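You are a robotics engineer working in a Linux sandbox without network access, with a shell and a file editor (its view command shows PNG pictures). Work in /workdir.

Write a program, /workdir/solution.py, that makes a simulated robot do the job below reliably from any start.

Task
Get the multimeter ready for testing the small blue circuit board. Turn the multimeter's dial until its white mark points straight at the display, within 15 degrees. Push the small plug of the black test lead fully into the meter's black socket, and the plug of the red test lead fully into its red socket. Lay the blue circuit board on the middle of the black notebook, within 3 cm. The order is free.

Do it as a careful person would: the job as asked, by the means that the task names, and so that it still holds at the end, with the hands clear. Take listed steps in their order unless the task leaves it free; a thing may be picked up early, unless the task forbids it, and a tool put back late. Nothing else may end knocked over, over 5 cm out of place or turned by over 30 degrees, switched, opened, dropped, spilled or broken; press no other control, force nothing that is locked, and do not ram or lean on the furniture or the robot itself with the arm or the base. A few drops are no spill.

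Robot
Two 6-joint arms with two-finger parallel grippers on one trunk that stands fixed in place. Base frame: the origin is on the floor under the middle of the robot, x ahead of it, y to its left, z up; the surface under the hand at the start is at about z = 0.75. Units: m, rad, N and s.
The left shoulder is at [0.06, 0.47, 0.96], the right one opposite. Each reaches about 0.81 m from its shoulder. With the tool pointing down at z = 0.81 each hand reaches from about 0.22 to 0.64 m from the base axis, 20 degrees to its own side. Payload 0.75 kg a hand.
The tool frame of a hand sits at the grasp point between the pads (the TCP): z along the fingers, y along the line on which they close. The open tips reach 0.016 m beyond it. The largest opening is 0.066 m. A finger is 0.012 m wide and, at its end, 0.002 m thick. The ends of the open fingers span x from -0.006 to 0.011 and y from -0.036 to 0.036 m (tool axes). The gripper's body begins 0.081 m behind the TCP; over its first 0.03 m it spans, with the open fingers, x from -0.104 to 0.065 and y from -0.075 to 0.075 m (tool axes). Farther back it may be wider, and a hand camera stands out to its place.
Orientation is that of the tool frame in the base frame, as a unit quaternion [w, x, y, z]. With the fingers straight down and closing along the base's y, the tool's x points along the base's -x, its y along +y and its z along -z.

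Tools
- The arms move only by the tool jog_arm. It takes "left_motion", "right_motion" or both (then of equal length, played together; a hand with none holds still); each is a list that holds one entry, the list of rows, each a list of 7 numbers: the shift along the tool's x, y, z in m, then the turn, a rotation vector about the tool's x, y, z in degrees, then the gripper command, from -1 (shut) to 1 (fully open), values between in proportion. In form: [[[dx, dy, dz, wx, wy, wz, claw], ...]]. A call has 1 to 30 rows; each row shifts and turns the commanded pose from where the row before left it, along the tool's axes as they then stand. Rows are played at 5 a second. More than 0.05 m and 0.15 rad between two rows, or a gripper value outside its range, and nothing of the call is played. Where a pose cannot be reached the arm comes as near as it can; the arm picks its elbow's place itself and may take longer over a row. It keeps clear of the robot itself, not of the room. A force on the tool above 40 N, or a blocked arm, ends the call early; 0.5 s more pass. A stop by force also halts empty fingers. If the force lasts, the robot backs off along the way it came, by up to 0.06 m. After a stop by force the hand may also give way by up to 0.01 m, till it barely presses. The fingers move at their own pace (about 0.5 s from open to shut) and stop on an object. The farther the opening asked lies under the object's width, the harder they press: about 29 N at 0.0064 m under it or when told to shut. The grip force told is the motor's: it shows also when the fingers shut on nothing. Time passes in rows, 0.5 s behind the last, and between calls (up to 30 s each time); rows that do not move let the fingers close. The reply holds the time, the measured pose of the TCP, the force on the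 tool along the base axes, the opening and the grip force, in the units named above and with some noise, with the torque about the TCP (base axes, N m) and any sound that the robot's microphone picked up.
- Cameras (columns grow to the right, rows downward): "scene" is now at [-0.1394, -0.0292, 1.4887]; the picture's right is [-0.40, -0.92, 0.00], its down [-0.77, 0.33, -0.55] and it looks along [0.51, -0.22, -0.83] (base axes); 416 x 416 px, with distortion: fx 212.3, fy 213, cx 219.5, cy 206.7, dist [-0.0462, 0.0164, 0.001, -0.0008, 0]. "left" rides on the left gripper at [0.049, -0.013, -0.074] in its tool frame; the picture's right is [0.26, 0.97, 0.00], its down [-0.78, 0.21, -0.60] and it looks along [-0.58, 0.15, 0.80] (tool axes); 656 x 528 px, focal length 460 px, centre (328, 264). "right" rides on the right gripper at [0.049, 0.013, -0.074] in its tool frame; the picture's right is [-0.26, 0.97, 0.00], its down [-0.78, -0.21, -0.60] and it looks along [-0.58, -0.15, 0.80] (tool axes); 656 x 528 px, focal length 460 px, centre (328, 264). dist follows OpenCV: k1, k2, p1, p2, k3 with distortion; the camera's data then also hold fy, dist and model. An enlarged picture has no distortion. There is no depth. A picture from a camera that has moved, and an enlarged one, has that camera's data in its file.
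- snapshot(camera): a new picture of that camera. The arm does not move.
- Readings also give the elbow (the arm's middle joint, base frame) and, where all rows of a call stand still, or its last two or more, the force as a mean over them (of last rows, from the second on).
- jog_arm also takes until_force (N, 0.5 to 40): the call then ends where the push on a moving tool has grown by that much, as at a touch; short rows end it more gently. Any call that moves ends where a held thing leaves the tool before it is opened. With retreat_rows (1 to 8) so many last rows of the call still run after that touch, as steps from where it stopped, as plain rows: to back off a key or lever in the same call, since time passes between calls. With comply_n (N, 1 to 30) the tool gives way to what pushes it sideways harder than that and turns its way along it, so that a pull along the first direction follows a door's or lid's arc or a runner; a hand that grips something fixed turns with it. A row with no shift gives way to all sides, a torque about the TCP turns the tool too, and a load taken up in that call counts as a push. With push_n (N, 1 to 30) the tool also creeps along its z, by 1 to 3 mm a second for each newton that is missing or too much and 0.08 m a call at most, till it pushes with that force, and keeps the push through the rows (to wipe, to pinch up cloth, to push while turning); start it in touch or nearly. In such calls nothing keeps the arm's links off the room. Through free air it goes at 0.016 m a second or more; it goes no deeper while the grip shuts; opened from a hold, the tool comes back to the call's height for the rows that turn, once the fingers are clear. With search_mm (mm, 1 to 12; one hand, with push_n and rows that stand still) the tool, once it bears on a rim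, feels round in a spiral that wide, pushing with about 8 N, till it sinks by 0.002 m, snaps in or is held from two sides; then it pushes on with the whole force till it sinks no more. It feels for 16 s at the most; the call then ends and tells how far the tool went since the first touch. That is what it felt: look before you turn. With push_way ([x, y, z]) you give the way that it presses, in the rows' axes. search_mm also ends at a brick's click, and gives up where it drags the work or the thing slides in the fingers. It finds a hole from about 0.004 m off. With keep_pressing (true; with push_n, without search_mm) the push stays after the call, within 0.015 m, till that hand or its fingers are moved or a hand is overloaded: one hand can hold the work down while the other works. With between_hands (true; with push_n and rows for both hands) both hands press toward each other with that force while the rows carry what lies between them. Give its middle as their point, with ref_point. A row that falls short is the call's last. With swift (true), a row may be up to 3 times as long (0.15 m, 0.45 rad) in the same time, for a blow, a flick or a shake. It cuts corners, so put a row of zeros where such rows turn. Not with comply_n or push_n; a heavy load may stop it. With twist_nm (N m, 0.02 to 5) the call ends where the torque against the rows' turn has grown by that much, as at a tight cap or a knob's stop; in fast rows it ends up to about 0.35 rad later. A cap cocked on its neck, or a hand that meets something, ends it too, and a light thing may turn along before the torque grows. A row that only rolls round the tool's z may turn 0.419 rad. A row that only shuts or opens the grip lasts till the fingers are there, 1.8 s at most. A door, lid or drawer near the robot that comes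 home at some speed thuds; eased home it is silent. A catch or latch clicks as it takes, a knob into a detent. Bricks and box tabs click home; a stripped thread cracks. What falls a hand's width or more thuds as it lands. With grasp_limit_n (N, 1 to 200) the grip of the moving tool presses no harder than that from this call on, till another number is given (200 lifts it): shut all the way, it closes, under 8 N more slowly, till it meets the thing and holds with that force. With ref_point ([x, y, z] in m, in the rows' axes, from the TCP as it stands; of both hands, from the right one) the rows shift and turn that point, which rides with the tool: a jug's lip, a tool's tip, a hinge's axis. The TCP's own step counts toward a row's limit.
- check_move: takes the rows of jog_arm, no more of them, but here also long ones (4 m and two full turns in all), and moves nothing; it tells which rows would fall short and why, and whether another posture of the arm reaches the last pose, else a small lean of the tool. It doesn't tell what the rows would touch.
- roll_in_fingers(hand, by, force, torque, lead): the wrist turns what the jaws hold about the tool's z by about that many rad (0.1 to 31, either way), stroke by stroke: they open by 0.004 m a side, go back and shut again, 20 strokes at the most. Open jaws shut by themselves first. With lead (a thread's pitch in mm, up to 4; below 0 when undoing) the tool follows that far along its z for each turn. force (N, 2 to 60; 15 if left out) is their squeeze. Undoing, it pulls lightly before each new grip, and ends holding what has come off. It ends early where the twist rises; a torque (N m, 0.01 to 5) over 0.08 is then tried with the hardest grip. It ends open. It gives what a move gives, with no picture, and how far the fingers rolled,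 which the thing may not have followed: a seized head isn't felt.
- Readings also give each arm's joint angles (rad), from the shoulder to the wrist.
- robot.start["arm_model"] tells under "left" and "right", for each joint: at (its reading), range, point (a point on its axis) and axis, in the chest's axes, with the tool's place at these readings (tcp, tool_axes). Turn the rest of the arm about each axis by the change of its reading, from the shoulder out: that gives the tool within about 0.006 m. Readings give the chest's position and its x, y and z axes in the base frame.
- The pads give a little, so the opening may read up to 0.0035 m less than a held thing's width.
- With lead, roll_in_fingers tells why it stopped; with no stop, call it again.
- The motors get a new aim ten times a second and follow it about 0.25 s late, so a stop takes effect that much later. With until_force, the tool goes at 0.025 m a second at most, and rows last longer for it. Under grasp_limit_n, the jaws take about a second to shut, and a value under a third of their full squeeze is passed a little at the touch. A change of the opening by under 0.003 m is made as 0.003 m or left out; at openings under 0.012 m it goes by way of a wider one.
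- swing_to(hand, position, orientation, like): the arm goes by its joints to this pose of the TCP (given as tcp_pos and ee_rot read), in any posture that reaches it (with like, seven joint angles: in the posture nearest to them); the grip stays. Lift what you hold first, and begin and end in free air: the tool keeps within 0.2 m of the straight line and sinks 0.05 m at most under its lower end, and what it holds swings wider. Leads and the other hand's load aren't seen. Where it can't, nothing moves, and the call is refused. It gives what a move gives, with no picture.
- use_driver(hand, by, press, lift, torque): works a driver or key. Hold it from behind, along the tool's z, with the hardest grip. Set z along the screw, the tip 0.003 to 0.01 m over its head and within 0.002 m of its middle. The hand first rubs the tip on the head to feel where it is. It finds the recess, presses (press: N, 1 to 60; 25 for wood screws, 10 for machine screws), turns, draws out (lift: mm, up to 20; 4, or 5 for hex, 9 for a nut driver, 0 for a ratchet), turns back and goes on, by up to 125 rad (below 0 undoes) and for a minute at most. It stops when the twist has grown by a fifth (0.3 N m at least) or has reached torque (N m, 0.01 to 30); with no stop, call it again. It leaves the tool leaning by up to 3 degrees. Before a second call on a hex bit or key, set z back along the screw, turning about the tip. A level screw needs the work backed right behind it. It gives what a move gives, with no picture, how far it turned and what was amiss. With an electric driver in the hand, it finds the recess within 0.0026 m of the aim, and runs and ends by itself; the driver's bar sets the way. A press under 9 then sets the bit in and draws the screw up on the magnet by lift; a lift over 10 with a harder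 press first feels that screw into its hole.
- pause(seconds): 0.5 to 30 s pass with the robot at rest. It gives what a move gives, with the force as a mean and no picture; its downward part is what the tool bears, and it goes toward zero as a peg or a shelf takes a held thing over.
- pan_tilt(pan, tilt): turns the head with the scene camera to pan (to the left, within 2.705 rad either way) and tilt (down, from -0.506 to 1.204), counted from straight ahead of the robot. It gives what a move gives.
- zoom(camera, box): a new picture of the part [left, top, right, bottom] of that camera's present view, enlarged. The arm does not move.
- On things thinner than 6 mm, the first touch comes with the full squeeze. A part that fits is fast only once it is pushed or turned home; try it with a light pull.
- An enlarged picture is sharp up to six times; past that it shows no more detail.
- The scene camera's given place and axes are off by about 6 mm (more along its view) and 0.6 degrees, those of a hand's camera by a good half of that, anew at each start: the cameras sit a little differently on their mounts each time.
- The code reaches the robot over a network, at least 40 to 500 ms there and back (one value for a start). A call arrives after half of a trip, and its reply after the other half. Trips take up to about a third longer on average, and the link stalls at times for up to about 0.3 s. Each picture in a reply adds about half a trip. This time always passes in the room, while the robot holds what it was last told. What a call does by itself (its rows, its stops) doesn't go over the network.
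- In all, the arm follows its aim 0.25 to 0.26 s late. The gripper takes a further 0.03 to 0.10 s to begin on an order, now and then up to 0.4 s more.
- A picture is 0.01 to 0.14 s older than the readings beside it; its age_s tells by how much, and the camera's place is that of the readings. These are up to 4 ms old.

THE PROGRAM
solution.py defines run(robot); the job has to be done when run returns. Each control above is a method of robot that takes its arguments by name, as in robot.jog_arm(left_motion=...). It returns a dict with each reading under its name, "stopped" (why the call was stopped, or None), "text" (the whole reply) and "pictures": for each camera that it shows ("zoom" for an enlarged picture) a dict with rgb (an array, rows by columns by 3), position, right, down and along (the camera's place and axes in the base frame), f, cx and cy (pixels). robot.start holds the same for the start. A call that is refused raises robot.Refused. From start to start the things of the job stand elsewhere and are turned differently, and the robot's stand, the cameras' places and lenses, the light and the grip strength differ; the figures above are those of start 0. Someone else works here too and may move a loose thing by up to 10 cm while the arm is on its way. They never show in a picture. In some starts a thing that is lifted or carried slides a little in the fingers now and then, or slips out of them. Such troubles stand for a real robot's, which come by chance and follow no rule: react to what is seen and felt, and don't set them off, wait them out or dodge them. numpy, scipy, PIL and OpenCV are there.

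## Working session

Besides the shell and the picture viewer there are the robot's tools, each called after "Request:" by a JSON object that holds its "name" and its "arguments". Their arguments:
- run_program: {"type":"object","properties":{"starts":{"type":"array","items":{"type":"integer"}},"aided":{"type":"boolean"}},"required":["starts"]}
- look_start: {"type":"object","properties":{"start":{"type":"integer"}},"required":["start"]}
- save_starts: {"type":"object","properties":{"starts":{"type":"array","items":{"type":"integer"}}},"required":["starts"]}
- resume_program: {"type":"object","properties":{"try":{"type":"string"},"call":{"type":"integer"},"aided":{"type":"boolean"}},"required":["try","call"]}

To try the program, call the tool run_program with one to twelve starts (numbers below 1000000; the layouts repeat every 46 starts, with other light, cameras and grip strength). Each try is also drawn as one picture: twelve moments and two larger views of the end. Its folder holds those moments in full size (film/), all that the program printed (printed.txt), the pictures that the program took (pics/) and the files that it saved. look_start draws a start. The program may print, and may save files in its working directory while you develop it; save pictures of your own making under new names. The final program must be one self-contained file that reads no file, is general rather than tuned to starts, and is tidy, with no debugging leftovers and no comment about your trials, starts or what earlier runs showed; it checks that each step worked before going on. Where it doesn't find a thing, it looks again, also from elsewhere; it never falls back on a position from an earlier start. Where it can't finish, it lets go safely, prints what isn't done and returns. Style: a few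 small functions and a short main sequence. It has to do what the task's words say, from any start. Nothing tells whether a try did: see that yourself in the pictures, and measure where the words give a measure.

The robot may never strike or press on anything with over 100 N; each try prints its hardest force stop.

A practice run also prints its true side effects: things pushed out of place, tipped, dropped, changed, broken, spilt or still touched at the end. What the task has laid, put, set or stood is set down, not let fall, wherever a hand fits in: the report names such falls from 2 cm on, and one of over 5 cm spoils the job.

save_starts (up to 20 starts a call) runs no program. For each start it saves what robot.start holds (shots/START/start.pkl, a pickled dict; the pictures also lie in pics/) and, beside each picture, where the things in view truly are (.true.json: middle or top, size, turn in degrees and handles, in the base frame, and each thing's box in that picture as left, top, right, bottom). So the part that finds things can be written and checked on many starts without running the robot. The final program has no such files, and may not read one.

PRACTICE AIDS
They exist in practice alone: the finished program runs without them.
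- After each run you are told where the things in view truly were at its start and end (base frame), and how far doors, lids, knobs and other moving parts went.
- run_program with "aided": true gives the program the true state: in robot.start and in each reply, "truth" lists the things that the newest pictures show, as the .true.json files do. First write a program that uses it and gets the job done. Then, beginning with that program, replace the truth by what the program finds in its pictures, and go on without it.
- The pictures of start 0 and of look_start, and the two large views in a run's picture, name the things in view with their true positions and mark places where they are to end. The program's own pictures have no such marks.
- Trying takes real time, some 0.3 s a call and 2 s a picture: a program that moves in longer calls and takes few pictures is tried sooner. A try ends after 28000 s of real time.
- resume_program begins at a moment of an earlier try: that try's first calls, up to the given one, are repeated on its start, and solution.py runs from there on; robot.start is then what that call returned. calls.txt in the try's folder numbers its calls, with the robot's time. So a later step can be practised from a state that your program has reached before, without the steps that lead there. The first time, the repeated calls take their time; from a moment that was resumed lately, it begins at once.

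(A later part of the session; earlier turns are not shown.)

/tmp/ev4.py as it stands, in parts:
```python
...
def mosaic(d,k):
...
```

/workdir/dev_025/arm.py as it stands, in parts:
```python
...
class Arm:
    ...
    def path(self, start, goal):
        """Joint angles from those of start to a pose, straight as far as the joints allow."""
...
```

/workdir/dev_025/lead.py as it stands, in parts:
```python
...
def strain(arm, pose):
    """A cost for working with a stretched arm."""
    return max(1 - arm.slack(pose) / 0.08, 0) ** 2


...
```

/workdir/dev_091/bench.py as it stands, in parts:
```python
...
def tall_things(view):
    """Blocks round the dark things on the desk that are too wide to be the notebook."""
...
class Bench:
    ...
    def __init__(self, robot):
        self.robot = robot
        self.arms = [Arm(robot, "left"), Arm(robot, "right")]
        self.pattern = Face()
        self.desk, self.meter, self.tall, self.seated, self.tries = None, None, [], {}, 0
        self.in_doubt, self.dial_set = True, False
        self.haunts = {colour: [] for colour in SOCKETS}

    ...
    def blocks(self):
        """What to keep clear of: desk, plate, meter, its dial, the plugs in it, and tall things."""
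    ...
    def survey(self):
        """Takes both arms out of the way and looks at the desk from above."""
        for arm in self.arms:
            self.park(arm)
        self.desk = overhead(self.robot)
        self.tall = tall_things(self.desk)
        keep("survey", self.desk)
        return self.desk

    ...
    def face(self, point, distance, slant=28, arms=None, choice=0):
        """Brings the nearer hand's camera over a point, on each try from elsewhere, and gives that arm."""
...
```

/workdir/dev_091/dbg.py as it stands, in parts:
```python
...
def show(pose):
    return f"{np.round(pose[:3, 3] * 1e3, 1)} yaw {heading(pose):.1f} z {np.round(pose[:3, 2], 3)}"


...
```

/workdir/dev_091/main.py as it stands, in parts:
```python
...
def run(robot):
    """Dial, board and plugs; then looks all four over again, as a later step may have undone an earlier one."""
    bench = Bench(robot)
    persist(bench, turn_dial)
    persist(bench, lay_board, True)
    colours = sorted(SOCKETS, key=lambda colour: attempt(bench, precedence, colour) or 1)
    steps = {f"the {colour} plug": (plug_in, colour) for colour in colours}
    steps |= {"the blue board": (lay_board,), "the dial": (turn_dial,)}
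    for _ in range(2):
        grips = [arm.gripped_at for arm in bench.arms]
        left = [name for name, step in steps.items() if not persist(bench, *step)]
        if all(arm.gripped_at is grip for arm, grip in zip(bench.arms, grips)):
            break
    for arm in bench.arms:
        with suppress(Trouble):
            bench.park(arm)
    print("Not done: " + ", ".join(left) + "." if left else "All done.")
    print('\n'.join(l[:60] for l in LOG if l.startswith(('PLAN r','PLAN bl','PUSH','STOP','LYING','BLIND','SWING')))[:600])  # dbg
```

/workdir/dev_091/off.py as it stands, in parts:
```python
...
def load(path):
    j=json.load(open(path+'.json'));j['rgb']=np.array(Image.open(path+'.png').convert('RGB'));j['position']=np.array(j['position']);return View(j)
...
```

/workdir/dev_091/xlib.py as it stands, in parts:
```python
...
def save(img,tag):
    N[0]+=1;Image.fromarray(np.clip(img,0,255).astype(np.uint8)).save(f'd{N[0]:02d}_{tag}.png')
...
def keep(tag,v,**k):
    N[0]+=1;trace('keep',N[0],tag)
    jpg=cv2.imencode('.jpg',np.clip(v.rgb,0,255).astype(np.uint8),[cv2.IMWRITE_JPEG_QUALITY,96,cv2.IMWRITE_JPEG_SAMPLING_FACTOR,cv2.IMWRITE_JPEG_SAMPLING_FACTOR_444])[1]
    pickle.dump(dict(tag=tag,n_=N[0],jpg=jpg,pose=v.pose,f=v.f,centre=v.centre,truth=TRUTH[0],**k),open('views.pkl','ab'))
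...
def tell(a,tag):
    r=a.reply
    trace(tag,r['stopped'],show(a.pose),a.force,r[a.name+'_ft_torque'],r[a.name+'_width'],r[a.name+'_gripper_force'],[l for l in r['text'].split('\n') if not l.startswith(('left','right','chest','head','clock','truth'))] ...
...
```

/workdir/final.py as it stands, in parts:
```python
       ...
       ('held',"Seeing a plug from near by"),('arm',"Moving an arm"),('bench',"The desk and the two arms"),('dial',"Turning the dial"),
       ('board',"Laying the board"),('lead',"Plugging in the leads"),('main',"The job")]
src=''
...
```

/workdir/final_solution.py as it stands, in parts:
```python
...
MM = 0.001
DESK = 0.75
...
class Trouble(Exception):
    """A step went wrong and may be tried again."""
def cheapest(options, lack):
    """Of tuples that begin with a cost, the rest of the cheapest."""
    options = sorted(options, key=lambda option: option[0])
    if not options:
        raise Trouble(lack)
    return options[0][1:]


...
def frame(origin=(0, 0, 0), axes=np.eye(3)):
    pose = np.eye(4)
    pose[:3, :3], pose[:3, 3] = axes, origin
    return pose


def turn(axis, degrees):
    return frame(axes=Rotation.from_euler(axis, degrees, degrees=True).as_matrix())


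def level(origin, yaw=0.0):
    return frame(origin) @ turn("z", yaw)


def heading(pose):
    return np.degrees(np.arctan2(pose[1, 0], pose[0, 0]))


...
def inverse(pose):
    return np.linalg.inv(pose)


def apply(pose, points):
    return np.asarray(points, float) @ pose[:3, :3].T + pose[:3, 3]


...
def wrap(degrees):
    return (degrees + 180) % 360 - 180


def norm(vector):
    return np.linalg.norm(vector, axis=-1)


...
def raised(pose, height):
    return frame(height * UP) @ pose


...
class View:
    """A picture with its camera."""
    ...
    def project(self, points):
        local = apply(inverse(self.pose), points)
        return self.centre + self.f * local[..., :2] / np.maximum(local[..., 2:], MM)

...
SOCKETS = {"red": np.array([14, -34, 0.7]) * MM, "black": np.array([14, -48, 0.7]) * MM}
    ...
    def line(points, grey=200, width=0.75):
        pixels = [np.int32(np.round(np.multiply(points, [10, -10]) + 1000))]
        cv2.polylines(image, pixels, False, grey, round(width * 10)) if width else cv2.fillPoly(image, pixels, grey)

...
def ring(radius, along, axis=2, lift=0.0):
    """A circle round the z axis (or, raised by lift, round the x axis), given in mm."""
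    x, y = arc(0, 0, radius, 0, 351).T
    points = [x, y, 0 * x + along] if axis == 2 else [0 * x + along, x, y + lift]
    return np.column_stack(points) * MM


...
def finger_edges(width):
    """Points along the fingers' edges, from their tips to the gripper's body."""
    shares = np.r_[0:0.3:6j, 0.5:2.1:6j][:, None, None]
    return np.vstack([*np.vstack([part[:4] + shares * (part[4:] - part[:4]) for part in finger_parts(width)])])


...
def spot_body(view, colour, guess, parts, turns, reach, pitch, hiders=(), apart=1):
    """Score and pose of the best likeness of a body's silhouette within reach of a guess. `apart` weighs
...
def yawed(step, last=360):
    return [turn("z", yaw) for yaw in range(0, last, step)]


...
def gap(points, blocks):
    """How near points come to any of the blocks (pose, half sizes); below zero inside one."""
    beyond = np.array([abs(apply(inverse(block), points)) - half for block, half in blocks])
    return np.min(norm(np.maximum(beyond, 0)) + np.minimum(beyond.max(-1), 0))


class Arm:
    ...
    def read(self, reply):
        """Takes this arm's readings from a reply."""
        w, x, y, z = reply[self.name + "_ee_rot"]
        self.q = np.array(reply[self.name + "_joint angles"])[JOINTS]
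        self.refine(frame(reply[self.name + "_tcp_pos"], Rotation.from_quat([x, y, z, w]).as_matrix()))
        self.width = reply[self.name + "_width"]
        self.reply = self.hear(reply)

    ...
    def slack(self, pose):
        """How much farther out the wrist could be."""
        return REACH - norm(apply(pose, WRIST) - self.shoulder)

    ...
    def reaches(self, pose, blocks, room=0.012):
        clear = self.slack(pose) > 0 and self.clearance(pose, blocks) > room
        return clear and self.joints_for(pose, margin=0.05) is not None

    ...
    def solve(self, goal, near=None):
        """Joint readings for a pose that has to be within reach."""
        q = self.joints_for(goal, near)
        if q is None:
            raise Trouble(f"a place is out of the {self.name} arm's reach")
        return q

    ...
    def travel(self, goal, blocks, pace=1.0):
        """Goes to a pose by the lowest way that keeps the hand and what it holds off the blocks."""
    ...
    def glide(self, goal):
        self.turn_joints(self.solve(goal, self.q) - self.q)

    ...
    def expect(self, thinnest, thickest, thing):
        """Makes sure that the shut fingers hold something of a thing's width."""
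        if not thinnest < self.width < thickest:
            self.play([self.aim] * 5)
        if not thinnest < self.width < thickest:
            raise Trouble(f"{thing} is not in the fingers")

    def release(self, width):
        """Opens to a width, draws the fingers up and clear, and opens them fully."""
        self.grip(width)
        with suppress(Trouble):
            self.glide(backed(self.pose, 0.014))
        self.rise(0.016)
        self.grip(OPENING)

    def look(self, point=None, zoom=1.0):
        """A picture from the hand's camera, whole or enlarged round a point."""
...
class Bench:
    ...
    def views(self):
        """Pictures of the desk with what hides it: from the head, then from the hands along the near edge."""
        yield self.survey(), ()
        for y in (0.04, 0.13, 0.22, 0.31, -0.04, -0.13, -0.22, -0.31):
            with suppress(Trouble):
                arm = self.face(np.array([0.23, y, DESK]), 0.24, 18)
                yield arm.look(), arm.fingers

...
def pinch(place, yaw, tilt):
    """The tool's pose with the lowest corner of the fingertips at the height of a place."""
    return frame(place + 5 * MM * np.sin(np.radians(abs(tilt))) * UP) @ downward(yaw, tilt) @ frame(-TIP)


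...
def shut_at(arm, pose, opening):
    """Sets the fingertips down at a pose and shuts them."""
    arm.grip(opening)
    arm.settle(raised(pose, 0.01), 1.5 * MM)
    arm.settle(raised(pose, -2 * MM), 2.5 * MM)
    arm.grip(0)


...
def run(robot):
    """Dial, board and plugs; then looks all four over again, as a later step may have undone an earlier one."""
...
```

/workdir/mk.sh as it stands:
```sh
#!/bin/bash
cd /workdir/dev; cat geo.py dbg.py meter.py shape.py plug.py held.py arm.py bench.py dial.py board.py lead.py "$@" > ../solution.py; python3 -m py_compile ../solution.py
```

View /workdir/pics/m.png

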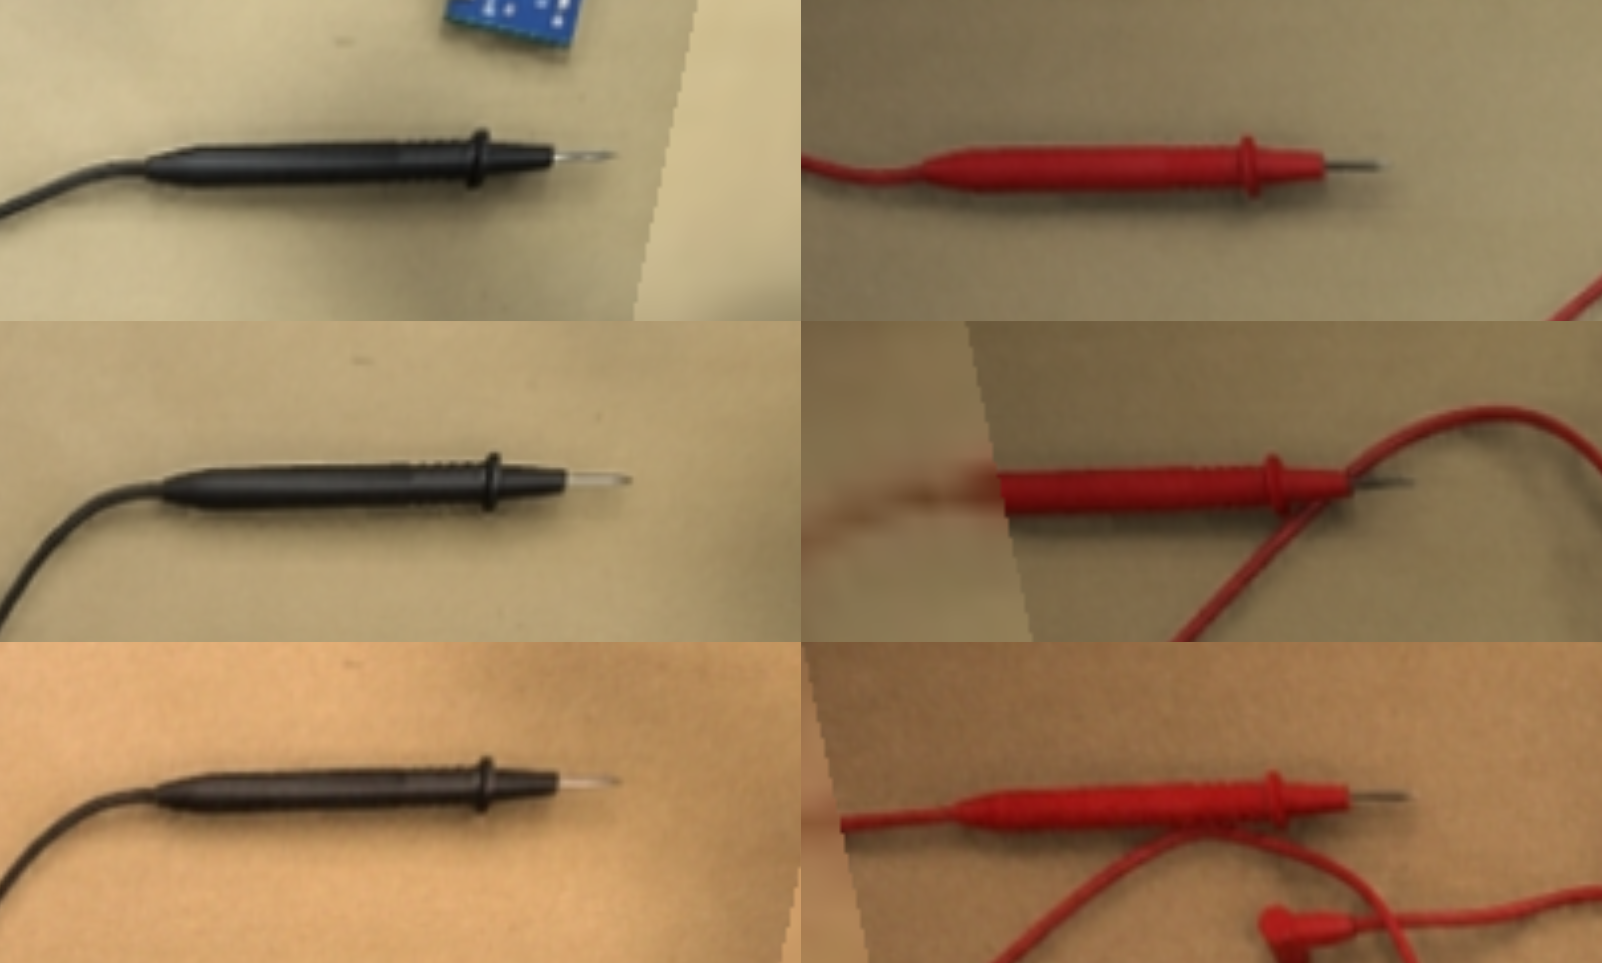

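```bash
cd /workdir && cat > /tmp/pv2.py <<'E'
exec(open('/tmp/ev4.py').read().split("if __name__")[0])
from multiprocessing import Pool
import time
cv2.setNumThreads(1)
PROBE=[np.vstack([ring(r,a,0,5) for r,a in [(3,-50),(5,-36),(5,36),(3,50)]])]
def fp(view,colour,guess=frame([0.36,0,DESK]),reach=(0.14,0.4)):
    return spot_body(view,colour,guess,PROBE,yawed(4,180),reach,1.5*MM)
def job(run):
    ks=[int(os.path.basename(p)[:3]) for p in sorted(glob.glob(run+'/pics/*_scene.png'))][1:]
    if len(ks)<2: return None
    a,b=mosaic(run+'/pics',ks[0]),mosaic(run+'/pics',ks[-1]);out=[run[5:]]
    for c in('black','red'):
        t=time.time();s,p=fp(a,c);t=time.time()-t
        s2,q=fp(b,c)
        v=View.__new__(View);v.__dict__=dict(b.__dict__);v.rgb=b.rgb.copy()
        cv2.line(v.rgb,*np.int32(v.project(apply(q,[[-0.05,0,0.005],[0.05,0,0.005]]))).tolist(),(200,180,130),22)
        s3,r=fp(v,c)
        out+=[round(s,2),np.round(p[:2,3],3),round(heading(p)),round(s2,2),round(norm(p[:3,3]-q[:3,3])*1000),round(wrap(2*(heading(q)-heading(p)))/2),round(s3,2),'|']
    return out
if __name__=='__main__':
    runs=sorted(glob.glob('runs/07[4-7]_*')+glob.glob('runs/08[14567]_*')+glob.glob('runs/09[12]_*'))
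    R=[r for r in Pool(os.cpu_count()).map(job,runs) if r]
    pickle.dump(R,open('/tmp/pv2.pkl','wb'))
    for o,c in((1,'black'),(9,'red')):
        print(c,'first',np.percentile([r[o] for r in R],[0,5,50,100]),'last',np.percentile([r[o+3] for r in R],[0,5,50,100]),'rival',np.percentile([r[o+6] for r in R],[0,50,95,100]))
        for r in R:
            if r[o+4]>15 or abs(r[o+5])>10 or r[o]<0.65 or r[o+3]<0.62 or abs(abs(r[o+2])-90)>6: print(r[0],*r[o:o+7])
    print(len(R))
E
nproc; time python3 /tmp/pv2.py
```

```text
2
black first [0.57 0.6  0.67 0.77] last [0.58 0.61 0.67 0.78] rival [0.41  0.5   0.589 0.62 ]
074_start106 0.59 [ 0.292 -0.202] 92 0.62 38 -8 0.5
074_start115 0.6 [ 0.297 -0.195] 92 0.62 2 0 0.46
074_start121 0.65 [ 0.296 -0.156] 92 0.66 57 0 0.49
075_start145 0.59 [ 0.284 -0.194] 92 0.6 0 0 0.54
075_start146 0.63 [ 0.339 -0.158] 92 0.63 18 4 0.5
075_start147 0.63 [ 0.296 -0.204] 92 0.65 0 0 0.46
076_start152 0.66 [ 0.28  -0.206] 92 0.67 42 -8 0.51
076_start155 0.66 [ 0.285 -0.24 ] 92 0.69 8 -12 0.53
076_start156 0.57 [ 0.29  -0.159] 92 0.58 2 0 0.52
076_start157 0.64 [ 0.282 -0.207] 92 0.64 0 0 0.51
076_start158 0.63 [ 0.286 -0.195] 92 0.64 0 0 0.51
076_start159 0.63 [ 0.342 -0.148] 92 0.63 3 4 0.51
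077_start161 0.62 [ 0.279 -0.188] 92 0.63 0 0 0.5
077_start163 0.64 [ 0.342 -0.135] 92 0.65 0 0 0.52
077_start164 0.61 [ 0.279 -0.19 ] 92 0.61 2 0 0.51
077_start167 0.63 [ 0.292 -0.156] 92 0.63 9 -4 0.51
077_start54 0.62 [ 0.35  -0.147] 92 0.65 18 8 0.61
081_start35 0.63 [ 0.334 -0.2  ] 92 0.64 2 0 0.52
081_start36 0.64 [ 0.344 -0.138] 92 0.65 0 0 0.48
081_start42 0.6 [ 0.279 -0.194] 92 0.63 2 0 0.53
081_start44 0.74 [ 0.345 -0.256] 92 0.7 42 -12 0.44
084_start88 0.58 [ 0.304 -0.194] 92 0.62 0 0 0.53
084_start90 0.72 [ 0.33 -0.25] 92 0.71 17 -8 0.54
085_start230 0.64 [ 0.282 -0.244] 88 0.61 5 12 0.52
085_start231 0.62 [ 0.346 -0.2  ] 92 0.63 0 0 0.5
085_start237 0.6 [ 0.297 -0.195] 92 0.61 0 0 0.54
085_start238 0.6 [ 0.339 -0.132] 92 0.59 19 0 0.53
085_start239 0.64 [ 0.285 -0.194] 92 0.66 0 0 0.49
086_start243 0.64 [ 0.327 -0.204] 92 0.6 27 24 0.5
086_start244 0.61 [ 0.296 -0.202] 92 0.61 42 -8 0.53
086_start248 0.63 [ 0.297 -0.144] 92 0.62 2 0 0.49
086_start249 0.6 [ 0.282 -0.2  ] 92 0.6 0 0 0.5
086_start251 0.64 [ 0.334 -0.143] 92 0.65 3 4 0.55
087_start253 0.59 [ 0.298 -0.198] 92 0.61 2 0 0.47
087_start255 0.64 [ 0.327 -0.146] 92 0.65 2 0 0.51
087_start256 0.6 [ 0.288 -0.2  ] 92 0.6 2 0 0.5
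087_start257 0.71 [ 0.316 -0.232] 92 0.73 16 -24 0.53
087_start259 0.6 [ 0.273 -0.144] 92 0.61 51 -4 0.5
091_start305 0.63 [ 0.29  -0.158] 92 0.64 40 -4 0.51
091_start397 0.62 [ 0.285 -0.14 ] 92 0.62 8 -4 0.52
092_start265 0.63 [ 0.344 -0.195] 92 0.64 0 0 0.5
092_start270 0.64 [ 0.292 -0.198] 92 0.64 0 0 0.45
092_start272 0.58 [ 0.274 -0.2  ] 92 0.61 0 0 0.51
092_start274 0.75 [ 0.339 -0.248] 92 0.68 48 -8 0.52
red first [0.58  0.711 0.8   0.86 ] last [0.58  0.722 0.8   0.86 ] rival [0.3  0.41 0.53 0.57]
091_start397 0.58 [0.357 0.312] 92 0.58 8 0 0.43
123
real	1m34.392s
user	2m45.654s
sys	0m9.360s
```

```bash
cd /workdir && cat > /tmp/pv3.py <<'E'
exec(open('/tmp/ev4.py').read().split("if __name__")[0])
from multiprocessing import Pool
cv2.setNumThreads(1)
PROBE=[np.vstack([ring(r,a,0,5) for r,a in [(3,-50),(5,-36),(5,36),(3,50)]])]
V=[('black',1.5,1),('black',2,1),('black',2,1.5),('dark',2,1.5),('red',2,1.5)]
def job(run):
    ks=[int(os.path.basename(p)[:3]) for p in sorted(glob.glob(run+'/pics/*_scene.png'))][1:]
    if len(ks)<2: return None
    b=mosaic(run+'/pics',ks[-1]);out=[]
    for c,ap,pi in V:
        fp=lambda v:spot_body(v,c,frame([0.36,0,DESK]),PROBE,yawed(4,180),(0.14,0.4),pi*MM,(),ap)
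        s2,q=fp(b)
        v=View.__new__(View);v.__dict__=dict(b.__dict__);v.rgb=b.rgb.copy()
        cv2.line(v.rgb,*np.int32(v.project(apply(q,[[-0.05,0,0.005],[0.05,0,0.005]]))).tolist(),(200,180,130),22)
        s3,r=fp(v)
        out.append([s2,s3,*q[:2,3],*r[:2,3]])
    return out
if __name__=='__main__':
    runs=sorted(glob.glob('runs/07[4-7]_*')+glob.glob('runs/08[14567]_*')+glob.glob('runs/09[12]_*'))
    R=np.array([r for r in Pool(2).map(job,runs) if r])
    for k,v in enumerate(V):
        print(v,np.percentile(R[:,k,0],[0,5,50]).round(2),np.percentile(R[:,k,1],[50,95,100]).round(2),(R[:,k,0]-R[:,k,1]).min().round(2),np.sum(norm(R[:,k,2:4]-R[:,0,2:4])>0.01),R[np.argsort(-R[:,k,1])[:3],k,4:].round(2).tolist())
E
time python3 /tmp/pv3.py; grep -n "keep\|trace" dev/board.py dev/bench.py | head -30
```

```text
('black', 1.5, 1) [0.57 0.63 0.68] [0.37 0.46 0.54] 0.14 0 [[0.26, 0.08], [0.26, 0.07], [0.47, 0.02]]
('black', 2, 1) [0.5  0.62 0.67] [0.28 0.37 0.52] 0.15 0 [[0.26, 0.08], [0.26, 0.07], [0.35, 0.04]]
('black', 2, 1.5) [0.57 0.59 0.66] [0.33 0.37 0.51] 0.13 0 [[0.26, 0.07], [0.26, 0.07], [0.35, 0.04]]
('dark', 2, 1.5) [0.34 0.39 0.65] [0.38 0.5  0.58] 0.0 12 [[0.26, 0.07], [0.26, 0.07], [0.46, -0.23]]
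('red', 2, 1.5) [0.38 0.63 0.77] [0.36 0.49 0.53] 0.06 123 [[0.44, 0.04], [0.44, -0.04], [0.42, -0.03]]
dev/board.py:9:    trace("notebook", round(score, 2), show(notebook))
dev/board.py:20:        trace("board", round(score, 2), show(board))
dev/board.py:33:    trace("see board", round(score, 2), show(board))
dev/board.py:34:    keep("board", view, P=board, parts="BOARD")
dev/board.py:133:            trace("PLAN shift", arm.name, show(pose), show(place))
dev/board.py:136:            tell(arm, "lead shut"); keep("laid", arm.look())  # dbg
dev/board.py:139:            keep("laid", arm.look())
dev/board.py:152:        trace("PLAN slide", np.round(way * 1e3), arm.reaches(clear, bench.blocks))
dev/board.py:155:            keep("laid", arm.look())
dev/board.py:161:    trace("PLAN board", arm.name, round(opening, 3), round(arm.slack(place), 3), show(pose), show(place))
dev/board.py:168:    keep("laid", arm.look())
dev/board.py:172:    keep("laid", arm.look())
dev/board.py:187:    trace("PLAN leads", len(leads), round(room, 3), bool(tangled), leads and round(beyond_board(leads[0]).min(), 4))
dev/bench.py:46:        """What to keep clear of: desk, plate, meter, its dial, the plugs in it, and tall things."""
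dev/bench.py:93:        keep("survey", self.desk)
dev/bench.py:108:            trace("meter", round(score, 2), show(meter), [(np.round(b[:2, 3] - h[:2], 2), np.round(b[:2, 3] + h[:2], 2)) for b, h in self.tall])
dev/bench.py:120:        trace("sight", agree, show(pose))
dev/bench.py:121:        keep("sight", view, T=pose, n=agree)
dev/bench.py:173:        trace("glimpse", agree, self.in_sight(arm, arm.pose), np.round(step_to(self.meter, pose) * [1e3, 1e3, 1e3, 57, 57, 57], 1))
dev/bench.py:174:        keep("sight", view, T=pose, n=agree, guess=self.meter)
real	2m3.907s
user	3m41.987s
sys	0m8.598s
```

```bash
cd /workdir && cat > dev/probe.py <<'E'


PROBE = [np.vstack([ring(radius, along, 0, 5) for radius, along in [(3, -50), (5, -36), (5, 36), (3, 50)]])]
PROBE_OPENING = 24 * MM


def find_probe(view, colour, guess=frame([0.36, 0, DESK]), reach=(0.14, 0.4), hiders=()):
    """The pose of a lead's probe, turned as nearly like the guess as its outline allows."""
    turns = [turn("z", yaw) for yaw in range(-88, 92, 4)]
    score, probe = spot_body(view, colour, guess, PROBE, turns, reach, MM, hiders, 1.5)
    trace("probe", colour, round(score, 2), show(probe))
    if score < 0.4:
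        raise Trouble(f"the {colour} probe was not found")
    return probe


def probe_grips(bench, arm, probe, place):
    """Costs and poses for pinching a probe, and for laying it down at a place."""
    for flip, tilt, along in product((0, 180), (0, 12, 25), (0, -0.02, 0.02)):
        poses = [each @ pinch([along, 0, 0], flip, tilt) for each in (probe, place)]
        room = gap(np.vstack([apply(pose, finger_edges(PROBE_OPENING)) for pose in poses]), bench.blocks[1:])
        if room > 3 * MM and all(arm.reaches(raised(pose, up), bench.blocks) for pose in poses for up in (0, 0.03)):
            roll = abs(arm.solve(poses[0])[5] - arm.solve(poses[1])[5])
            yield 20 * abs(along) + tilt / 50 + roll + max(1 - room / 0.01, 0) + arm.strain(poses[0]), *poses


def carry_probe(bench, colour, guess, home):
    """Lifts a probe a little and lays it most of the way back, which leaves its lead some slack."""
    arm = bench.face(guess[:3, 3], 0.2)
    probe = find_probe(arm.look(), colour, guess, 0.025, arm.fingers)
    place = level(probe[:3, 3] + 0.8 * (home - guess)[:3, 3], heading(probe) + heading(inverse(guess) @ home))
    pose, place = cheapest(probe_grips(bench, arm, probe, place), f"the {colour} probe is out of reach")
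    trace("PLAN probe", arm.name, show(pose), show(place))
    arm.travel(raised(pose, 0.03), bench.blocks)
    keep("laid", arm.look())
    shut_at(arm, pose, PROBE_OPENING)
    tell(arm, "probe shut"); keep("laid", arm.look())  # dbg
    arm.expect(6 * MM, 16 * MM, f"the {colour} probe")
    for goal in (raised(pose, 0.012), raised(place, 0.012), place):
        arm.glide(goal)
    keep("laid", arm.look())
    arm.release(PROBE_OPENING)


def put_back_probes(bench):
    """True where both probes are seen about where they lay at first; else puts back one that its
    lead has drawn along."""
    view = bench.survey()
    for colour in SOCKETS:
        home = find_probe(bench.first_view, colour)
        probe = find_probe(view, colour, home, 0.15)
        if norm((probe - home)[:3, 3]) > 0.035 or abs(heading(inverse(home) @ probe)) > 21:
            carry_probe(bench, colour, probe, home)
            return False
    return True
E
python3 - <<'E'
import re
p='/workdir/dev/bench.py';s=open(p).read()
s=s.replace("""        self.desk, self.meter, self.tall, self.seated, self.tries = None, None, [], {}, 0
""","""        self.first_view, self.desk, self.meter, self.tall, self.seated, self.tries = None, None, None, [], {}, 0
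""")
s=s.replace("""        self.tall = tall_things(self.desk)
""","""        self.first_view = self.first_view or self.desk
        self.tall = tall_things(self.desk)
""")
open(p,'w').write(s)
p='/workdir/dev/main.py';s=open(p).read()
s=s.replace("""steps |= {"the blue board": (lay_board,), "the dial": (turn_dial,)}""","""steps |= {"the blue board": (lay_board,), "putting the probes back": (put_back_probes,), "the dial": (turn_dial,)}""")
s=s.replace("""then looks all four over again""","""then looks everything over again""")
s=s.replace("('PLAN r','PLAN bl',","('PLAN pr',")
open(p,'w').write(s)
p='/workdir/mk.sh';s=open(p).read().replace('lead.py "$@"','lead.py probe.py "$@"');open(p,'w').write(s)
p='/workdir/final.py';s=open(p).read().replace("""('main',"The job")""","""('probe',"Putting a probe back"),('main',"The job")""");open(p,'w').write(s)
E
python3 final.py; ./mk.sh xlib.py main.py; cat > /tmp/pv4.py <<'E'
exec(open('/tmp/ev4.py').read().split("if __name__")[0])
exec(open('/workdir/dev/probe.py').read())
from multiprocessing import Pool
cv2.setNumThreads(1)
def job(run):
    global trace
    S=[]
    trace=lambda *a:S.append(a[2])
    ks=[int(os.path.basename(p)[:3]) for p in sorted(glob.glob(run+'/pics/*_scene.png'))][1:]
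    if len(ks)<2: return None
    a,b=mosaic(run+'/pics',ks[0]),mosaic(run+'/pics',ks[-1]);out=[]
    for c in('black','red'):
        h=find_probe(a,c);p=find_probe(b,c,h,0.15)
        out.append([*S[-2:],*h[:2,3],heading(h),norm((p-h)[:3,3])*1000,heading(inverse(h)@p)])
    return run,out
if __name__=='__main__':
    runs=sorted(glob.glob('runs/07[4-7]_*')+glob.glob('runs/08[14567]_*')+glob.glob('runs/09[12]_*'))
    R=[r for r in Pool(2).map(job,runs) if r]
    A=np.array([r[1] for r in R])
    print(A.min(0).round(2),A.max(0).round(2),sep='\n')
    for r,o in R:
        for k in o:
            if k[5]>25 or abs(k[6])>15: print(r,np.round(k,2))
E
time python3 /tmp/pv4.py
```

```text
unused top set()
unused attrs set()
shadows in arc {'radius'}
shadows in meter_sketch {'radius'}
long meter_sketch 28
shadows in ring {'along', 'radius'}
shadows in edges_near {'along'}
long fit_outline 24
long search_plug 27
long turn_dial 24
shadows in course {'along'}
shadows in board_grips {'along'}
long hand_over 23
shadows in probe_grips {'along'}
long take 24
no doc ['__init__', '__init__', '__init__', '__init__']
1826 lines 167 functionsmultiprocessing.pool.RemoteTraceback: 
"""
Traceback (most recent call last):
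  File "/tmp/pv4.py", line 13, in job
    h=find_probe(a,c);p=find_probe(b,c,h,0.15)
  File "<string>", line 13, in find_probe
Trouble: the red probe was not found
"""

The above exception was the direct cause of the following exception:

Traceback (most recent call last):
  File "/tmp/pv4.py", line 18, in <module>
    R=[r for r in Pool(2).map(job,runs) if r]
                  ~~~~~~~~~~~^^^^^^^^^^
Trouble: the red probe was not found

real	1m18.074s
user	2m18.410s
sys	0m8.797s
```

```bash
cd /workdir && python3 - <<'E'
p='/workdir/dev/probe.py';s=open(p).read()
s=s.replace("[np.vstack([ring(radius, along, 0, 5) for radius, along in [(3, -50), (5, -36), (5, 36), (3, 50)]])]","[np.vstack([ring(3, -50, 0, 5), ring(5, -36, 0, 5), ring(5, 36, 0, 5), ring(3, 50, 0, 5)])]")
s=s.replace("hiders, 1.5)",'hiders, 1 if colour == "red" else 1.5)')
open(p,'w').write(s)
E
python3 final.py; ./mk.sh xlib.py main.py; time python3 /tmp/pv4.py
```

```text
unused top set()
unused attrs set()
long meter_sketch 28
long fit_outline 24
long search_plug 27
long turn_dial 24
long hand_over 23
long take 24
no doc ['__init__', '__init__', '__init__', '__init__']
1826 lines 167 functions
[[  0.56   0.56   0.27  -0.3  -88.     1.   -24.  ]
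 [  0.52   0.55   0.33   0.16 -88.     0.    -4.  ]]
[[ 0.74  0.78  0.4  -0.13 88.   57.56 24.  ]
 [ 0.87  0.86  0.46  0.32 88.    7.07  4.  ]]
runs/074_start106 [  0.64   0.68   0.29  -0.2  -88.    40.11  -8.  ]
runs/074_start121 [  0.69   0.73   0.3   -0.16 -88.    57.56   0.  ]
runs/076_start152 [  0.66   0.73   0.28  -0.21 -88.    42.11  -8.  ]
runs/081_start44 [  0.67   0.66   0.35  -0.26 -88.    42.11 -12.  ]
runs/086_start243 [  0.65   0.7    0.33  -0.2  -88.    29.07  24.  ]
runs/086_start244 [  0.65   0.65   0.3   -0.2  -88.    44.1   -8.  ]
runs/087_start257 [  0.72   0.71   0.32  -0.23 -88.    19.8  -24.  ]
runs/087_start259 [  0.63   0.69   0.27  -0.14 -88.    52.17  -4.  ]
runs/091_start305 [  0.67   0.69   0.29  -0.16 -88.    43.42  -4.  ]
runs/092_start274 [  0.68   0.68   0.34  -0.25 -88.    52.01  -8.  ]
real	1m19.607s
user	2m19.354s
sys	0m8.867s
```

Request:
{"name": "run_program", "arguments": {"starts": [274,121,243,305,152], "aided": true}}

```text
start 274: the program ran to its end; ended at 479 s after 241 calls; force stops 0; side effects: none; picture: runs/093_start274/film.png
truly, at the start (base frame, m): range dial middle [0.42, -0.037, 0.78], turned to 45.0 degrees (shut 0.0, open 270.0); multimeter middle [0.421, -0.041, 0.763], turned -168.0 degrees; salvaged circuit board middle [0.395, -0.294, 0.754], turned -13.0 degrees; notebook middle [0.613, -0.099, 0.756], turned 82.0 degrees; test lead middle [0.253, 0.017, 0.746]; test lead middle [0.352, 0.195, 0.752]; test probe middle [0.398, 0.19, 0.755], turned -90.0 degrees; test probe middle [0.342, -0.26, 0.755], turned -90.0 degrees; spare circuit board middle [0.42, -0.24, 0.754], turned -90.0 degrees; small battery middle [0.529, 0.138, 0.759], turned -78.0 degrees; case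 screw middle [0.552, 0.057, 0.756], turned 50.0 degrees; small battery middle [0.511, 0.196, 0.759], turned -87.0 degrees; case screw middle [0.566, 0.047, 0.756], turned -50.0 degrees; ruler middle [0.476, -0.36, 0.751], turned -90.0 degrees; screw tray middle [0.575, 0.05, 0.756], turned -94.0 degrees; case screw middle [0.579, 0.056, 0.756], turned 5.0 degrees
truly, at the end (base frame, m): range dial middle [0.419, -0.037, 0.78], turned to 135.0 degrees (shut 0.0, open 270.0); test lead plug middle [0.395, 0.012, 0.784], turned -76.0 degrees; multimeter middle [0.42, -0.041, 0.763], turned -168.0 degrees; test lead plug middle [0.393, -0.008, 0.784], turned 8.0 degrees; salvaged circuit board middle [0.611, -0.093, 0.767], turned 37.0 degrees; notebook middle [0.612, -0.1, 0.756], turned 82.0 degrees; test probe middle [0.343, -0.251, 0.755], turned -89.0 degrees; steel parts dish middle [0.35, -0.48, 0.771], turned -90.0 degrees; test lead middle [0.36, 0.188, 0.756]; spare circuit board middle [0.42, -0.24, 0.754], turned -90.0 degrees; test probe middle [0.398, 0.19, 0.755], turned -90.0 degrees; ruler middle [0.476, -0.36, 0.751], turned -90.0 degrees; glass fuse middle [0.542, -0.303, 0.757], turned -98.0 degrees; small battery middle [0.511, 0.196, 0.759], turned -87.0 degrees; test lead middle [0.345, -0.032, 0.76]; small battery middle [0.545, 0.195, 0.759], turned -91.0 degrees
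truly, parts that move: range dial turns from 0 (shut) to 270 (open) degrees: 45 at the start, 44.1 to 135.9 on the way, 135 at the end
All done.
PUSH right 0.057 10 True
PUSH left 0.021 18 True
PLAN probe right [ 343.3 -189.2  766. ] yaw -96.0 z [ 0.  0.

start 121: the program ran to its end; ended at 496 s after 260 calls; force stops 0; side effects: none; picture: runs/093_start121/film.png
truly, at the start (base frame, m): range dial middle [0.29, 0.093, 0.78], turned to 45.0 degrees (shut 0.0, open 270.0); test lead plug middle [0.34, -0.076, 0.757], turned -35.0 degrees; multimeter middle [0.293, 0.096, 0.763], turned -48.0 degrees; salvaged circuit board middle [0.25, -0.046, 0.754], turned -97.0 degrees; notebook middle [0.582, -0.019, 0.756], turned 175.0 degrees; small battery middle [0.479, 0.238, 0.759], turned -78.0 degrees; test lead middle [0.371, 0.295, 0.754]; small battery middle [0.461, 0.296, 0.759], turned -87.0 degrees; test probe middle [0.352, 0.29, 0.755], turned -90.0 degrees; case screw middle [0.502, 0.157, 0.756], turned 50.0 degrees; small battery middle [0.495, 0.295, 0.759], turned -91.0 degrees; small battery middle [0.524, 0.239, 0.759], turned -98.0 degrees; battery tray middle [0.51, 0.27, 0.758], turned -88.0 degrees; case screw middle [0.516, 0.147, 0.756], turned -50.0 degrees; case screw middle [0.529, 0.156, 0.756], turned 5.0 degrees; screw tray middle [0.525, 0.15, 0.756], turned -94.0 degrees
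truly, at the end (base frame, m): range dial middle [0.292, 0.095, 0.78], turned to 135.0 degrees (shut 0.0, open 270.0); test lead plug middle [0.263, 0.048, 0.784], turned 57.0 degrees; multimeter middle [0.295, 0.098, 0.763], turned -48.0 degrees; test lead plug middle [0.281, 0.066, 0.784], turned -140.0 degrees; salvaged circuit board middle [0.573, -0.009, 0.767], turned -135.0 degrees; notebook middle [0.58, -0.021, 0.756], turned 175.0 degrees; steel parts dish middle [0.3, -0.38, 0.771], turned -90.0 degrees; test probe middle [0.352, 0.29, 0.755], turned -90.0 degrees; test lead middle [0.346, 0.272, 0.756]; test probe middle [0.291, -0.155, 0.755], turned -91.0 degrees; ruler middle [0.426, -0.26, 0.751], turned -90.0 degrees; spare circuit board middle [0.37, -0.14, 0.754], turned -90.0 degrees; power resistor middle [0.486, -0.308, 0.758], turned -84.0 degrees; small battery middle [0.479, 0.238, 0.759], turned -78.0 degrees; small battery middle [0.495, 0.295, 0.759], turned -91.0 degrees; precision screwdriver middle [0.523, -0.422, 0.756], turned -6.0 degrees
truly, parts that move: range dial turns from 0 (shut) to 270 (open) degrees: 45 at the start, 43.5 to 135 on the way, 135 at the end
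All done.
PUSH right 0.079 10 True
PUSH left 0.134 14 True
PLAN probe right [ 293.3 -112.2  766. ] yaw -96.0 z [ 0.  0.

start 243: the program ran to its end; ended at 393 s after 214 calls; force stops 0; side effects: none; picture: runs/093_start243/film.png
truly, at the start (base frame, m): range dial middle [0.417, -0.006, 0.78], turned to 45.0 degrees (shut 0.0, open 270.0); multimeter middle [0.416, -0.002, 0.763], turned 12.0 degrees; test lead plug middle [0.34, 0.117, 0.757], turned -165.0 degrees; salvaged circuit board middle [0.401, -0.131, 0.754], turned 86.0 degrees; notebook middle [0.626, -0.076, 0.756], turned 14.0 degrees; test probe middle [0.398, 0.24, 0.755], turned -90.0 degrees; test lead middle [0.417, 0.245, 0.753]; small battery middle [0.529, 0.188, 0.759], turned -78.0 degrees; small battery middle [0.511, 0.246, 0.759], turned -87.0 degrees; case screw middle [0.552, 0.108, 0.756], turned 50.0 degrees; small battery middle [0.545, 0.245, 0.759], turned -91.0 degrees; battery tray middle [0.56, 0.22, 0.758], turned -88.0 degrees; small battery middle [0.574, 0.189, 0.759], turned -98.0 degrees; case screw middle [0.566, 0.097, 0.756], turned -50.0 degrees; case screw middle [0.579, 0.106, 0.756], turned 5.0 degrees; screw tray middle [0.575, 0.1, 0.756], turned -94.0 degrees
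truly, at the end (base frame, m): range dial middle [0.412, -0.012, 0.78], turned to 135.0 degrees (shut 0.0, open 270.0); test lead plug middle [0.433, -0.059, 0.784], turned 43.0 degrees; multimeter middle [0.411, -0.008, 0.763], turned 14.0 degrees; test lead plug middle [0.431, -0.036, 0.784], turned -62.0 degrees; salvaged circuit board middle [0.617, -0.078, 0.767], turned 35.0 degrees; notebook middle [0.626, -0.076, 0.756], turned 14.0 degrees; steel parts dish middle [0.35, -0.43, 0.771], turned -90.0 degrees; test probe middle [0.338, -0.209, 0.756], turned -85.0 degrees; test probe middle [0.398, 0.24, 0.755], turned -90.0 degrees; test lead middle [0.422, 0.229, 0.756]; spare circuit board middle [0.42, -0.19, 0.754], turned -90.0 degrees; ruler middle [0.476, -0.31, 0.751], turned -90.0 degrees; small battery middle [0.511, 0.246, 0.759], turned -87.0 degrees; power resistor middle [0.536, -0.358, 0.758], turned -84.0 degrees; test lead middle [0.249, -0.06, 0.719]; glass fuse middle [0.542, -0.252, 0.757], turned -98.0 degrees
truly, parts that move: range dial turns from 0 (shut) to 270 (open) degrees: 45 at the start, 44.9 to 136.1 on the way, 135 at the end
All done.
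PUSH right 0.074 10 True
PUSH left 0.069 10 True

start 305: the program ran to its end; ended at 636 s after 327 calls; force stops 0; side effects: none; picture: runs/093_start305/film.png
truly, at the start (base frame, m): range dial middle [0.29, 0.093, 0.78], turned to 45.0 degrees (shut 0.0, open 270.0); test lead plug middle [0.34, -0.076, 0.757], turned -35.0 degrees; multimeter middle [0.293, 0.096, 0.763], turned -48.0 degrees; test lead plug middle [0.369, 0.184, 0.757], turned -175.0 degrees; salvaged circuit board middle [0.25, -0.046, 0.754], turned -97.0 degrees; notebook middle [0.582, -0.019, 0.756], turned 175.0 degrees; spare circuit board middle [0.37, -0.14, 0.754], turned -90.0 degrees; test probe middle [0.29, -0.16, 0.756], turned -90.0 degrees; ruler middle [0.426, -0.26, 0.751], turned -90.0 degrees; glass fuse middle [0.492, -0.203, 0.757], turned -98.0 degrees; blown fuse middle [0.532, -0.204, 0.757], turned -88.0 degrees; test probe middle [0.352, 0.29, 0.755], turned -90.0 degrees; test lead middle [0.371, 0.295, 0.754]; small battery middle [0.479, 0.238, 0.759], turned -78.0 degrees; case screw middle [0.502, 0.157, 0.756], turned 50.0 degrees; test lead middle [0.198, 0.014, 0.72]
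truly, at the end (base frame, m): range dial middle [0.28, 0.091, 0.78], turned to 135.0 degrees (shut 0.0, open 270.0); test lead plug middle [0.249, 0.045, 0.784], turned 55.0 degrees; multimeter middle [0.283, 0.094, 0.763], turned -50.0 degrees; test lead plug middle [0.268, 0.061, 0.784], turned -153.0 degrees; salvaged circuit board middle [0.58, -0.008, 0.767], turned -134.0 degrees; notebook middle [0.581, -0.02, 0.756], turned 175.0 degrees; steel parts dish middle [0.3, -0.38, 0.771], turned -90.0 degrees; test lead middle [0.341, 0.27, 0.755]; test probe middle [0.352, 0.29, 0.755], turned -90.0 degrees; test probe middle [0.292, -0.154, 0.755], turned -90.0 degrees; ruler middle [0.426, -0.26, 0.751], turned -90.0 degrees; spare circuit board middle [0.37, -0.14, 0.754], turned -90.0 degrees; small battery middle [0.461, 0.296, 0.759], turned -87.0 degrees; power resistor middle [0.486, -0.308, 0.758], turned -84.0 degrees; small battery middle [0.479, 0.238, 0.759], turned -78.0 degrees; small battery middle [0.495, 0.295, 0.759], turned -91.0 degrees
truly, parts that move: range dial turns from 0 (shut) to 270 (open) degrees: 45 at the start, 43.5 to 135 on the way, 135 at the end
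All done.
PUSH right 0.079 10 True
PUSH left 0.136 34 False
STOPOVER
PUSH left 0.124 14 True
PLAN probe right [ 297.3 -111.2  766. ] yaw -96.0 z [ 0.  0.

start 152: the program ran to its end; ended at 491 s after 250 calls; force stops 0; side effects: none; picture: runs/093_start152/film.png
truly, at the start (base frame, m): range dial middle [0.351, 0.092, 0.78], turned to 45.0 degrees (shut 0.0, open 270.0); multimeter middle [0.351, 0.096, 0.763], turned 7.0 degrees; salvaged circuit board middle [0.249, -0.098, 0.754], turned -24.0 degrees; notebook middle [0.583, -0.069, 0.756], turned -90.0 degrees; test lead middle [0.287, 0.109, 0.752]; spare circuit board middle [0.37, -0.19, 0.754], turned -90.0 degrees; test probe middle [0.292, -0.21, 0.755], turned -90.0 degrees; test probe middle [0.351, 0.24, 0.756], turned -90.0 degrees; small battery middle [0.479, 0.188, 0.759], turned -78.0 degrees; case screw middle [0.502, 0.108, 0.756], turned 50.0 degrees; glass fuse middle [0.492, -0.252, 0.757], turned -98.0 degrees; ruler middle [0.426, -0.31, 0.751], turned -90.0 degrees; case screw middle [0.516, 0.097, 0.756], turned -50.0 degrees; small battery middle [0.461, 0.246, 0.759], turned -87.0 degrees; case screw middle [0.529, 0.106, 0.756], turned 5.0 degrees; screw tray middle [0.525, 0.1, 0.756], turned -94.0 degrees
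truly, at the end (base frame, m): range dial middle [0.35, 0.093, 0.78], turned to 135.0 degrees (shut 0.0, open 270.0); test lead plug middle [0.365, 0.045, 0.784], turned 21.0 degrees; multimeter middle [0.35, 0.097, 0.763], turned 7.0 degrees; test lead plug middle [0.368, 0.067, 0.784], turned -83.0 degrees; salvaged circuit board middle [0.583, -0.073, 0.767], turned -145.0 degrees; notebook middle [0.583, -0.069, 0.756], turned -90.0 degrees; steel parts dish middle [0.3, -0.43, 0.771], turned -90.0 degrees; test probe middle [0.351, 0.24, 0.756], turned -90.0 degrees; test probe middle [0.293, -0.204, 0.755], turned -85.0 degrees; test lead middle [0.288, 0.139, 0.758]; spare circuit board middle [0.37, -0.19, 0.754], turned -90.0 degrees; ruler middle [0.426, -0.31, 0.751], turned -90.0 degrees; small battery middle [0.461, 0.246, 0.759], turned -87.0 degrees; power resistor middle [0.486, -0.358, 0.758], turned -84.0 degrees; small battery middle [0.495, 0.245, 0.759], turned -91.0 degrees; glass fuse middle [0.492, -0.252, 0.757], turned -98.0 degrees
truly, parts that move: range dial turns from 0 (shut) to 270 (open) degrees: 45 at the start, 44.6 to 135 on the way, 135 at the end
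All done.
PUSH left 0.068 10 True
PUSH left 0.088 6 True
PLAN probe right [ 291.1 -153.2  766. ] yaw -92.0 z [ 0.  0.
SWING left [ -0.  28. -34.   4.  20.  -5.] [  1.   0. -20.
```

```bash
cd /workdir && python3 - <<'E'
import pickle,cv2,numpy as np
from PIL import Image
rows=[]
for r in ['274','121','305','152']:
    f=open(f'runs/093_start{r}/views.pkl','rb');V=[]
    while True:
        try: V.append(pickle.load(f))
        except EOFError: break
    L=[v for v in V if v['tag']=='laid'][-3:]
    rows.append(np.hstack([cv2.resize(cv2.imdecode(v['jpg'],1),(410,330)) for v in L]))
Image.fromarray(np.vstack([np.hstack(rows[:1]),rows[1],rows[2],rows[3]])).save('pics/m.png')
E
grep -h "probe" runs/093_start*/log.txt | cut -c1-170 | grep -v "^probe red" | head -50; grep -n "SWING" -B4 -A3 runs/093_start152/log.txt | cut -c1-200
```

```text
probe black 0.7 [ 296. -157.  750.] yaw -88.0 z [0. 0. 1.]
probe black 0.72 [ 304. -119.  750.] yaw -92.0 z [0. 0. 1.]
probe black 0.7 [ 293. -115.  750.] yaw -96.0 z [0. 0. 1.]
PLAN probe right [ 293.3 -112.2  766. ] yaw -96.0 z [ 0.  0. -1.] [ 286.7 -142.6  766. ] yaw -92.0 z [ 0.  0. -1.]
probe shut None [ 293.2 -112.3  763.7] yaw -95.7 z [ 0.     0.005 -1.   ] [ -6.9 -11.3   3.9] [0.26, -0.09, -0.07] 0.0074 33.3 []
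probe black 0.7 [ 296. -157.  750.] yaw -88.0 z [0. 0. 1.]
probe black 0.68 [ 297. -150.  750.] yaw -88.0 z [0. 0. 1.]
probe black 0.7 [ 296. -157.  750.] yaw -88.0 z [0. 0. 1.]
probe black 0.68 [ 297. -150.  750.] yaw -88.0 z [0. 0. 1.]
probe black 0.66 [ 281. -206.  750.] yaw -88.0 z [0. 0. 1.]
probe black 0.72 [ 284. -163.  750.] yaw -96.0 z [0. 0. 1.]
probe black 0.72 [ 291. -156.  750.] yaw -92.0 z [0. 0. 1.]
PLAN probe right [ 291.1 -153.2  766. ] yaw -92.0 z [ 0.  0. -1.] [ 288.3 -187.6  766. ] yaw -84.0 z [-0.  0. -1.]
probe shut None [ 291.5 -153.2  765.5] yaw -92.0 z [ 0.001  0.004 -1.   ] [1.9 2.2 8.9] [-0.42, 0.15, 0.09] 0.0073 33.0 []
probe black 0.66 [ 281. -206.  750.] yaw -88.0 z [0. 0. 1.]
probe black 0.72 [ 281. -199.  750.] yaw -84.0 z [0. 0. 1.]
probe black 0.66 [ 281. -206.  750.] yaw -88.0 z [0. 0. 1.]
probe black 0.73 [ 281. -199.  750.] yaw -84.0 z [0. 0. 1.]
probe black 0.62 [ 327. -204.  750.] yaw -88.0 z [0. 0. 1.]
probe black 0.71 [ 325. -202.  750.] yaw -84.0 z [0. 0. 1.]
probe black 0.62 [ 327. -204.  750.] yaw -88.0 z [0. 0. 1.]
probe black 0.7 [ 325. -202.  750.] yaw -84.0 z [0. 0. 1.]
probe black 0.66 [ 340. -249.  750.] yaw -88.0 z [0. 0. 1.]
probe black 0.68 [ 340. -197.  750.] yaw -96.0 z [0. 0. 1.]
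probe black 0.69 [ 343. -192.  750.] yaw -96.0 z [0. 0. 1.]
PLAN probe right [ 343.3 -189.2  766. ] yaw -96.0 z [ 0.  0. -1.] [ 342.9 -230.8  766. ] yaw -88.0 z [-0.  0. -1.]
probe shut None [ 343.9 -190.1  763.7] yaw -95.7 z [ 0.001  0.    -1.   ] [3.  2.6 6.9] [-0.3, 0.29, -0.08] 0.0073 32.9 []
probe black 0.66 [ 340. -249.  750.] yaw -88.0 z [0. 0. 1.]
probe black 0.69 [ 341. -237.  750.] yaw -88.0 z [0. 0. 1.]
probe black 0.66 [ 340. -249.  750.] yaw -88.0 z [0. 0. 1.]
probe black 0.69 [ 341. -237.  750.] yaw -88.0 z [0. 0. 1.]
probe black 0.67 [ 290. -158.  750.] yaw -88.0 z [0. 0. 1.]
probe black 0.71 [ 300. -120.  750.] yaw -92.0 z [0. 0. 1.]
probe black 0.68 [ 297. -114.  750.] yaw -96.0 z [0. 0. 1.]
PLAN probe right [ 297.3 -111.2  766. ] yaw -96.0 z [ 0.  0. -1.] [ 289.1 -141.6  766. ] yaw -92.0 z [ 0.  0. -1.]
probe shut None [ 297.2 -111.1  763.9] yaw -96.0 z [ 0.     0.001 -1.   ] [-5.3 -8.6  8.6] [0.18, -0.17, -0.09] 0.0072 32.6 []
probe black 0.67 [ 290. -158.  750.] yaw -88.0 z [0. 0. 1.]
probe black 0.67 [ 293. -151.  750.] yaw -88.0 z [0. 0. 1.]
probe black 0.67 [ 290. -158.  750.] yaw -88.0 z [0. 0. 1.]
probe black 0.67 [ 293. -151.  750.] yaw -88.0 z [0. 0. 1.]
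250-probe red 0.8 [348. 250. 750.] yaw 88.0 z [0. 0. 1.]
251-probe black 0.66 [ 281. -206.  750.] yaw -88.0 z [0. 0. 1.]
252-probe black 0.72 [ 281. -199.  750.] yaw -84.0 z [0. 0. 1.]
253-  travel left 0.81 [338.8  97.  848. ] yaw 127.4 z [-0.208  0.272 -0.94 ]
254:SWING left [ -0.  28. -34.   4.  20.  -5.] [  1.   0. -20.   2.   6.   1.] None
255-sight 48 [344.3  97.1 776.1] yaw 7.7 z [ 0.012 -0.008  1.   ]
256-keep 56 sight
257-mark 91 0.78
```

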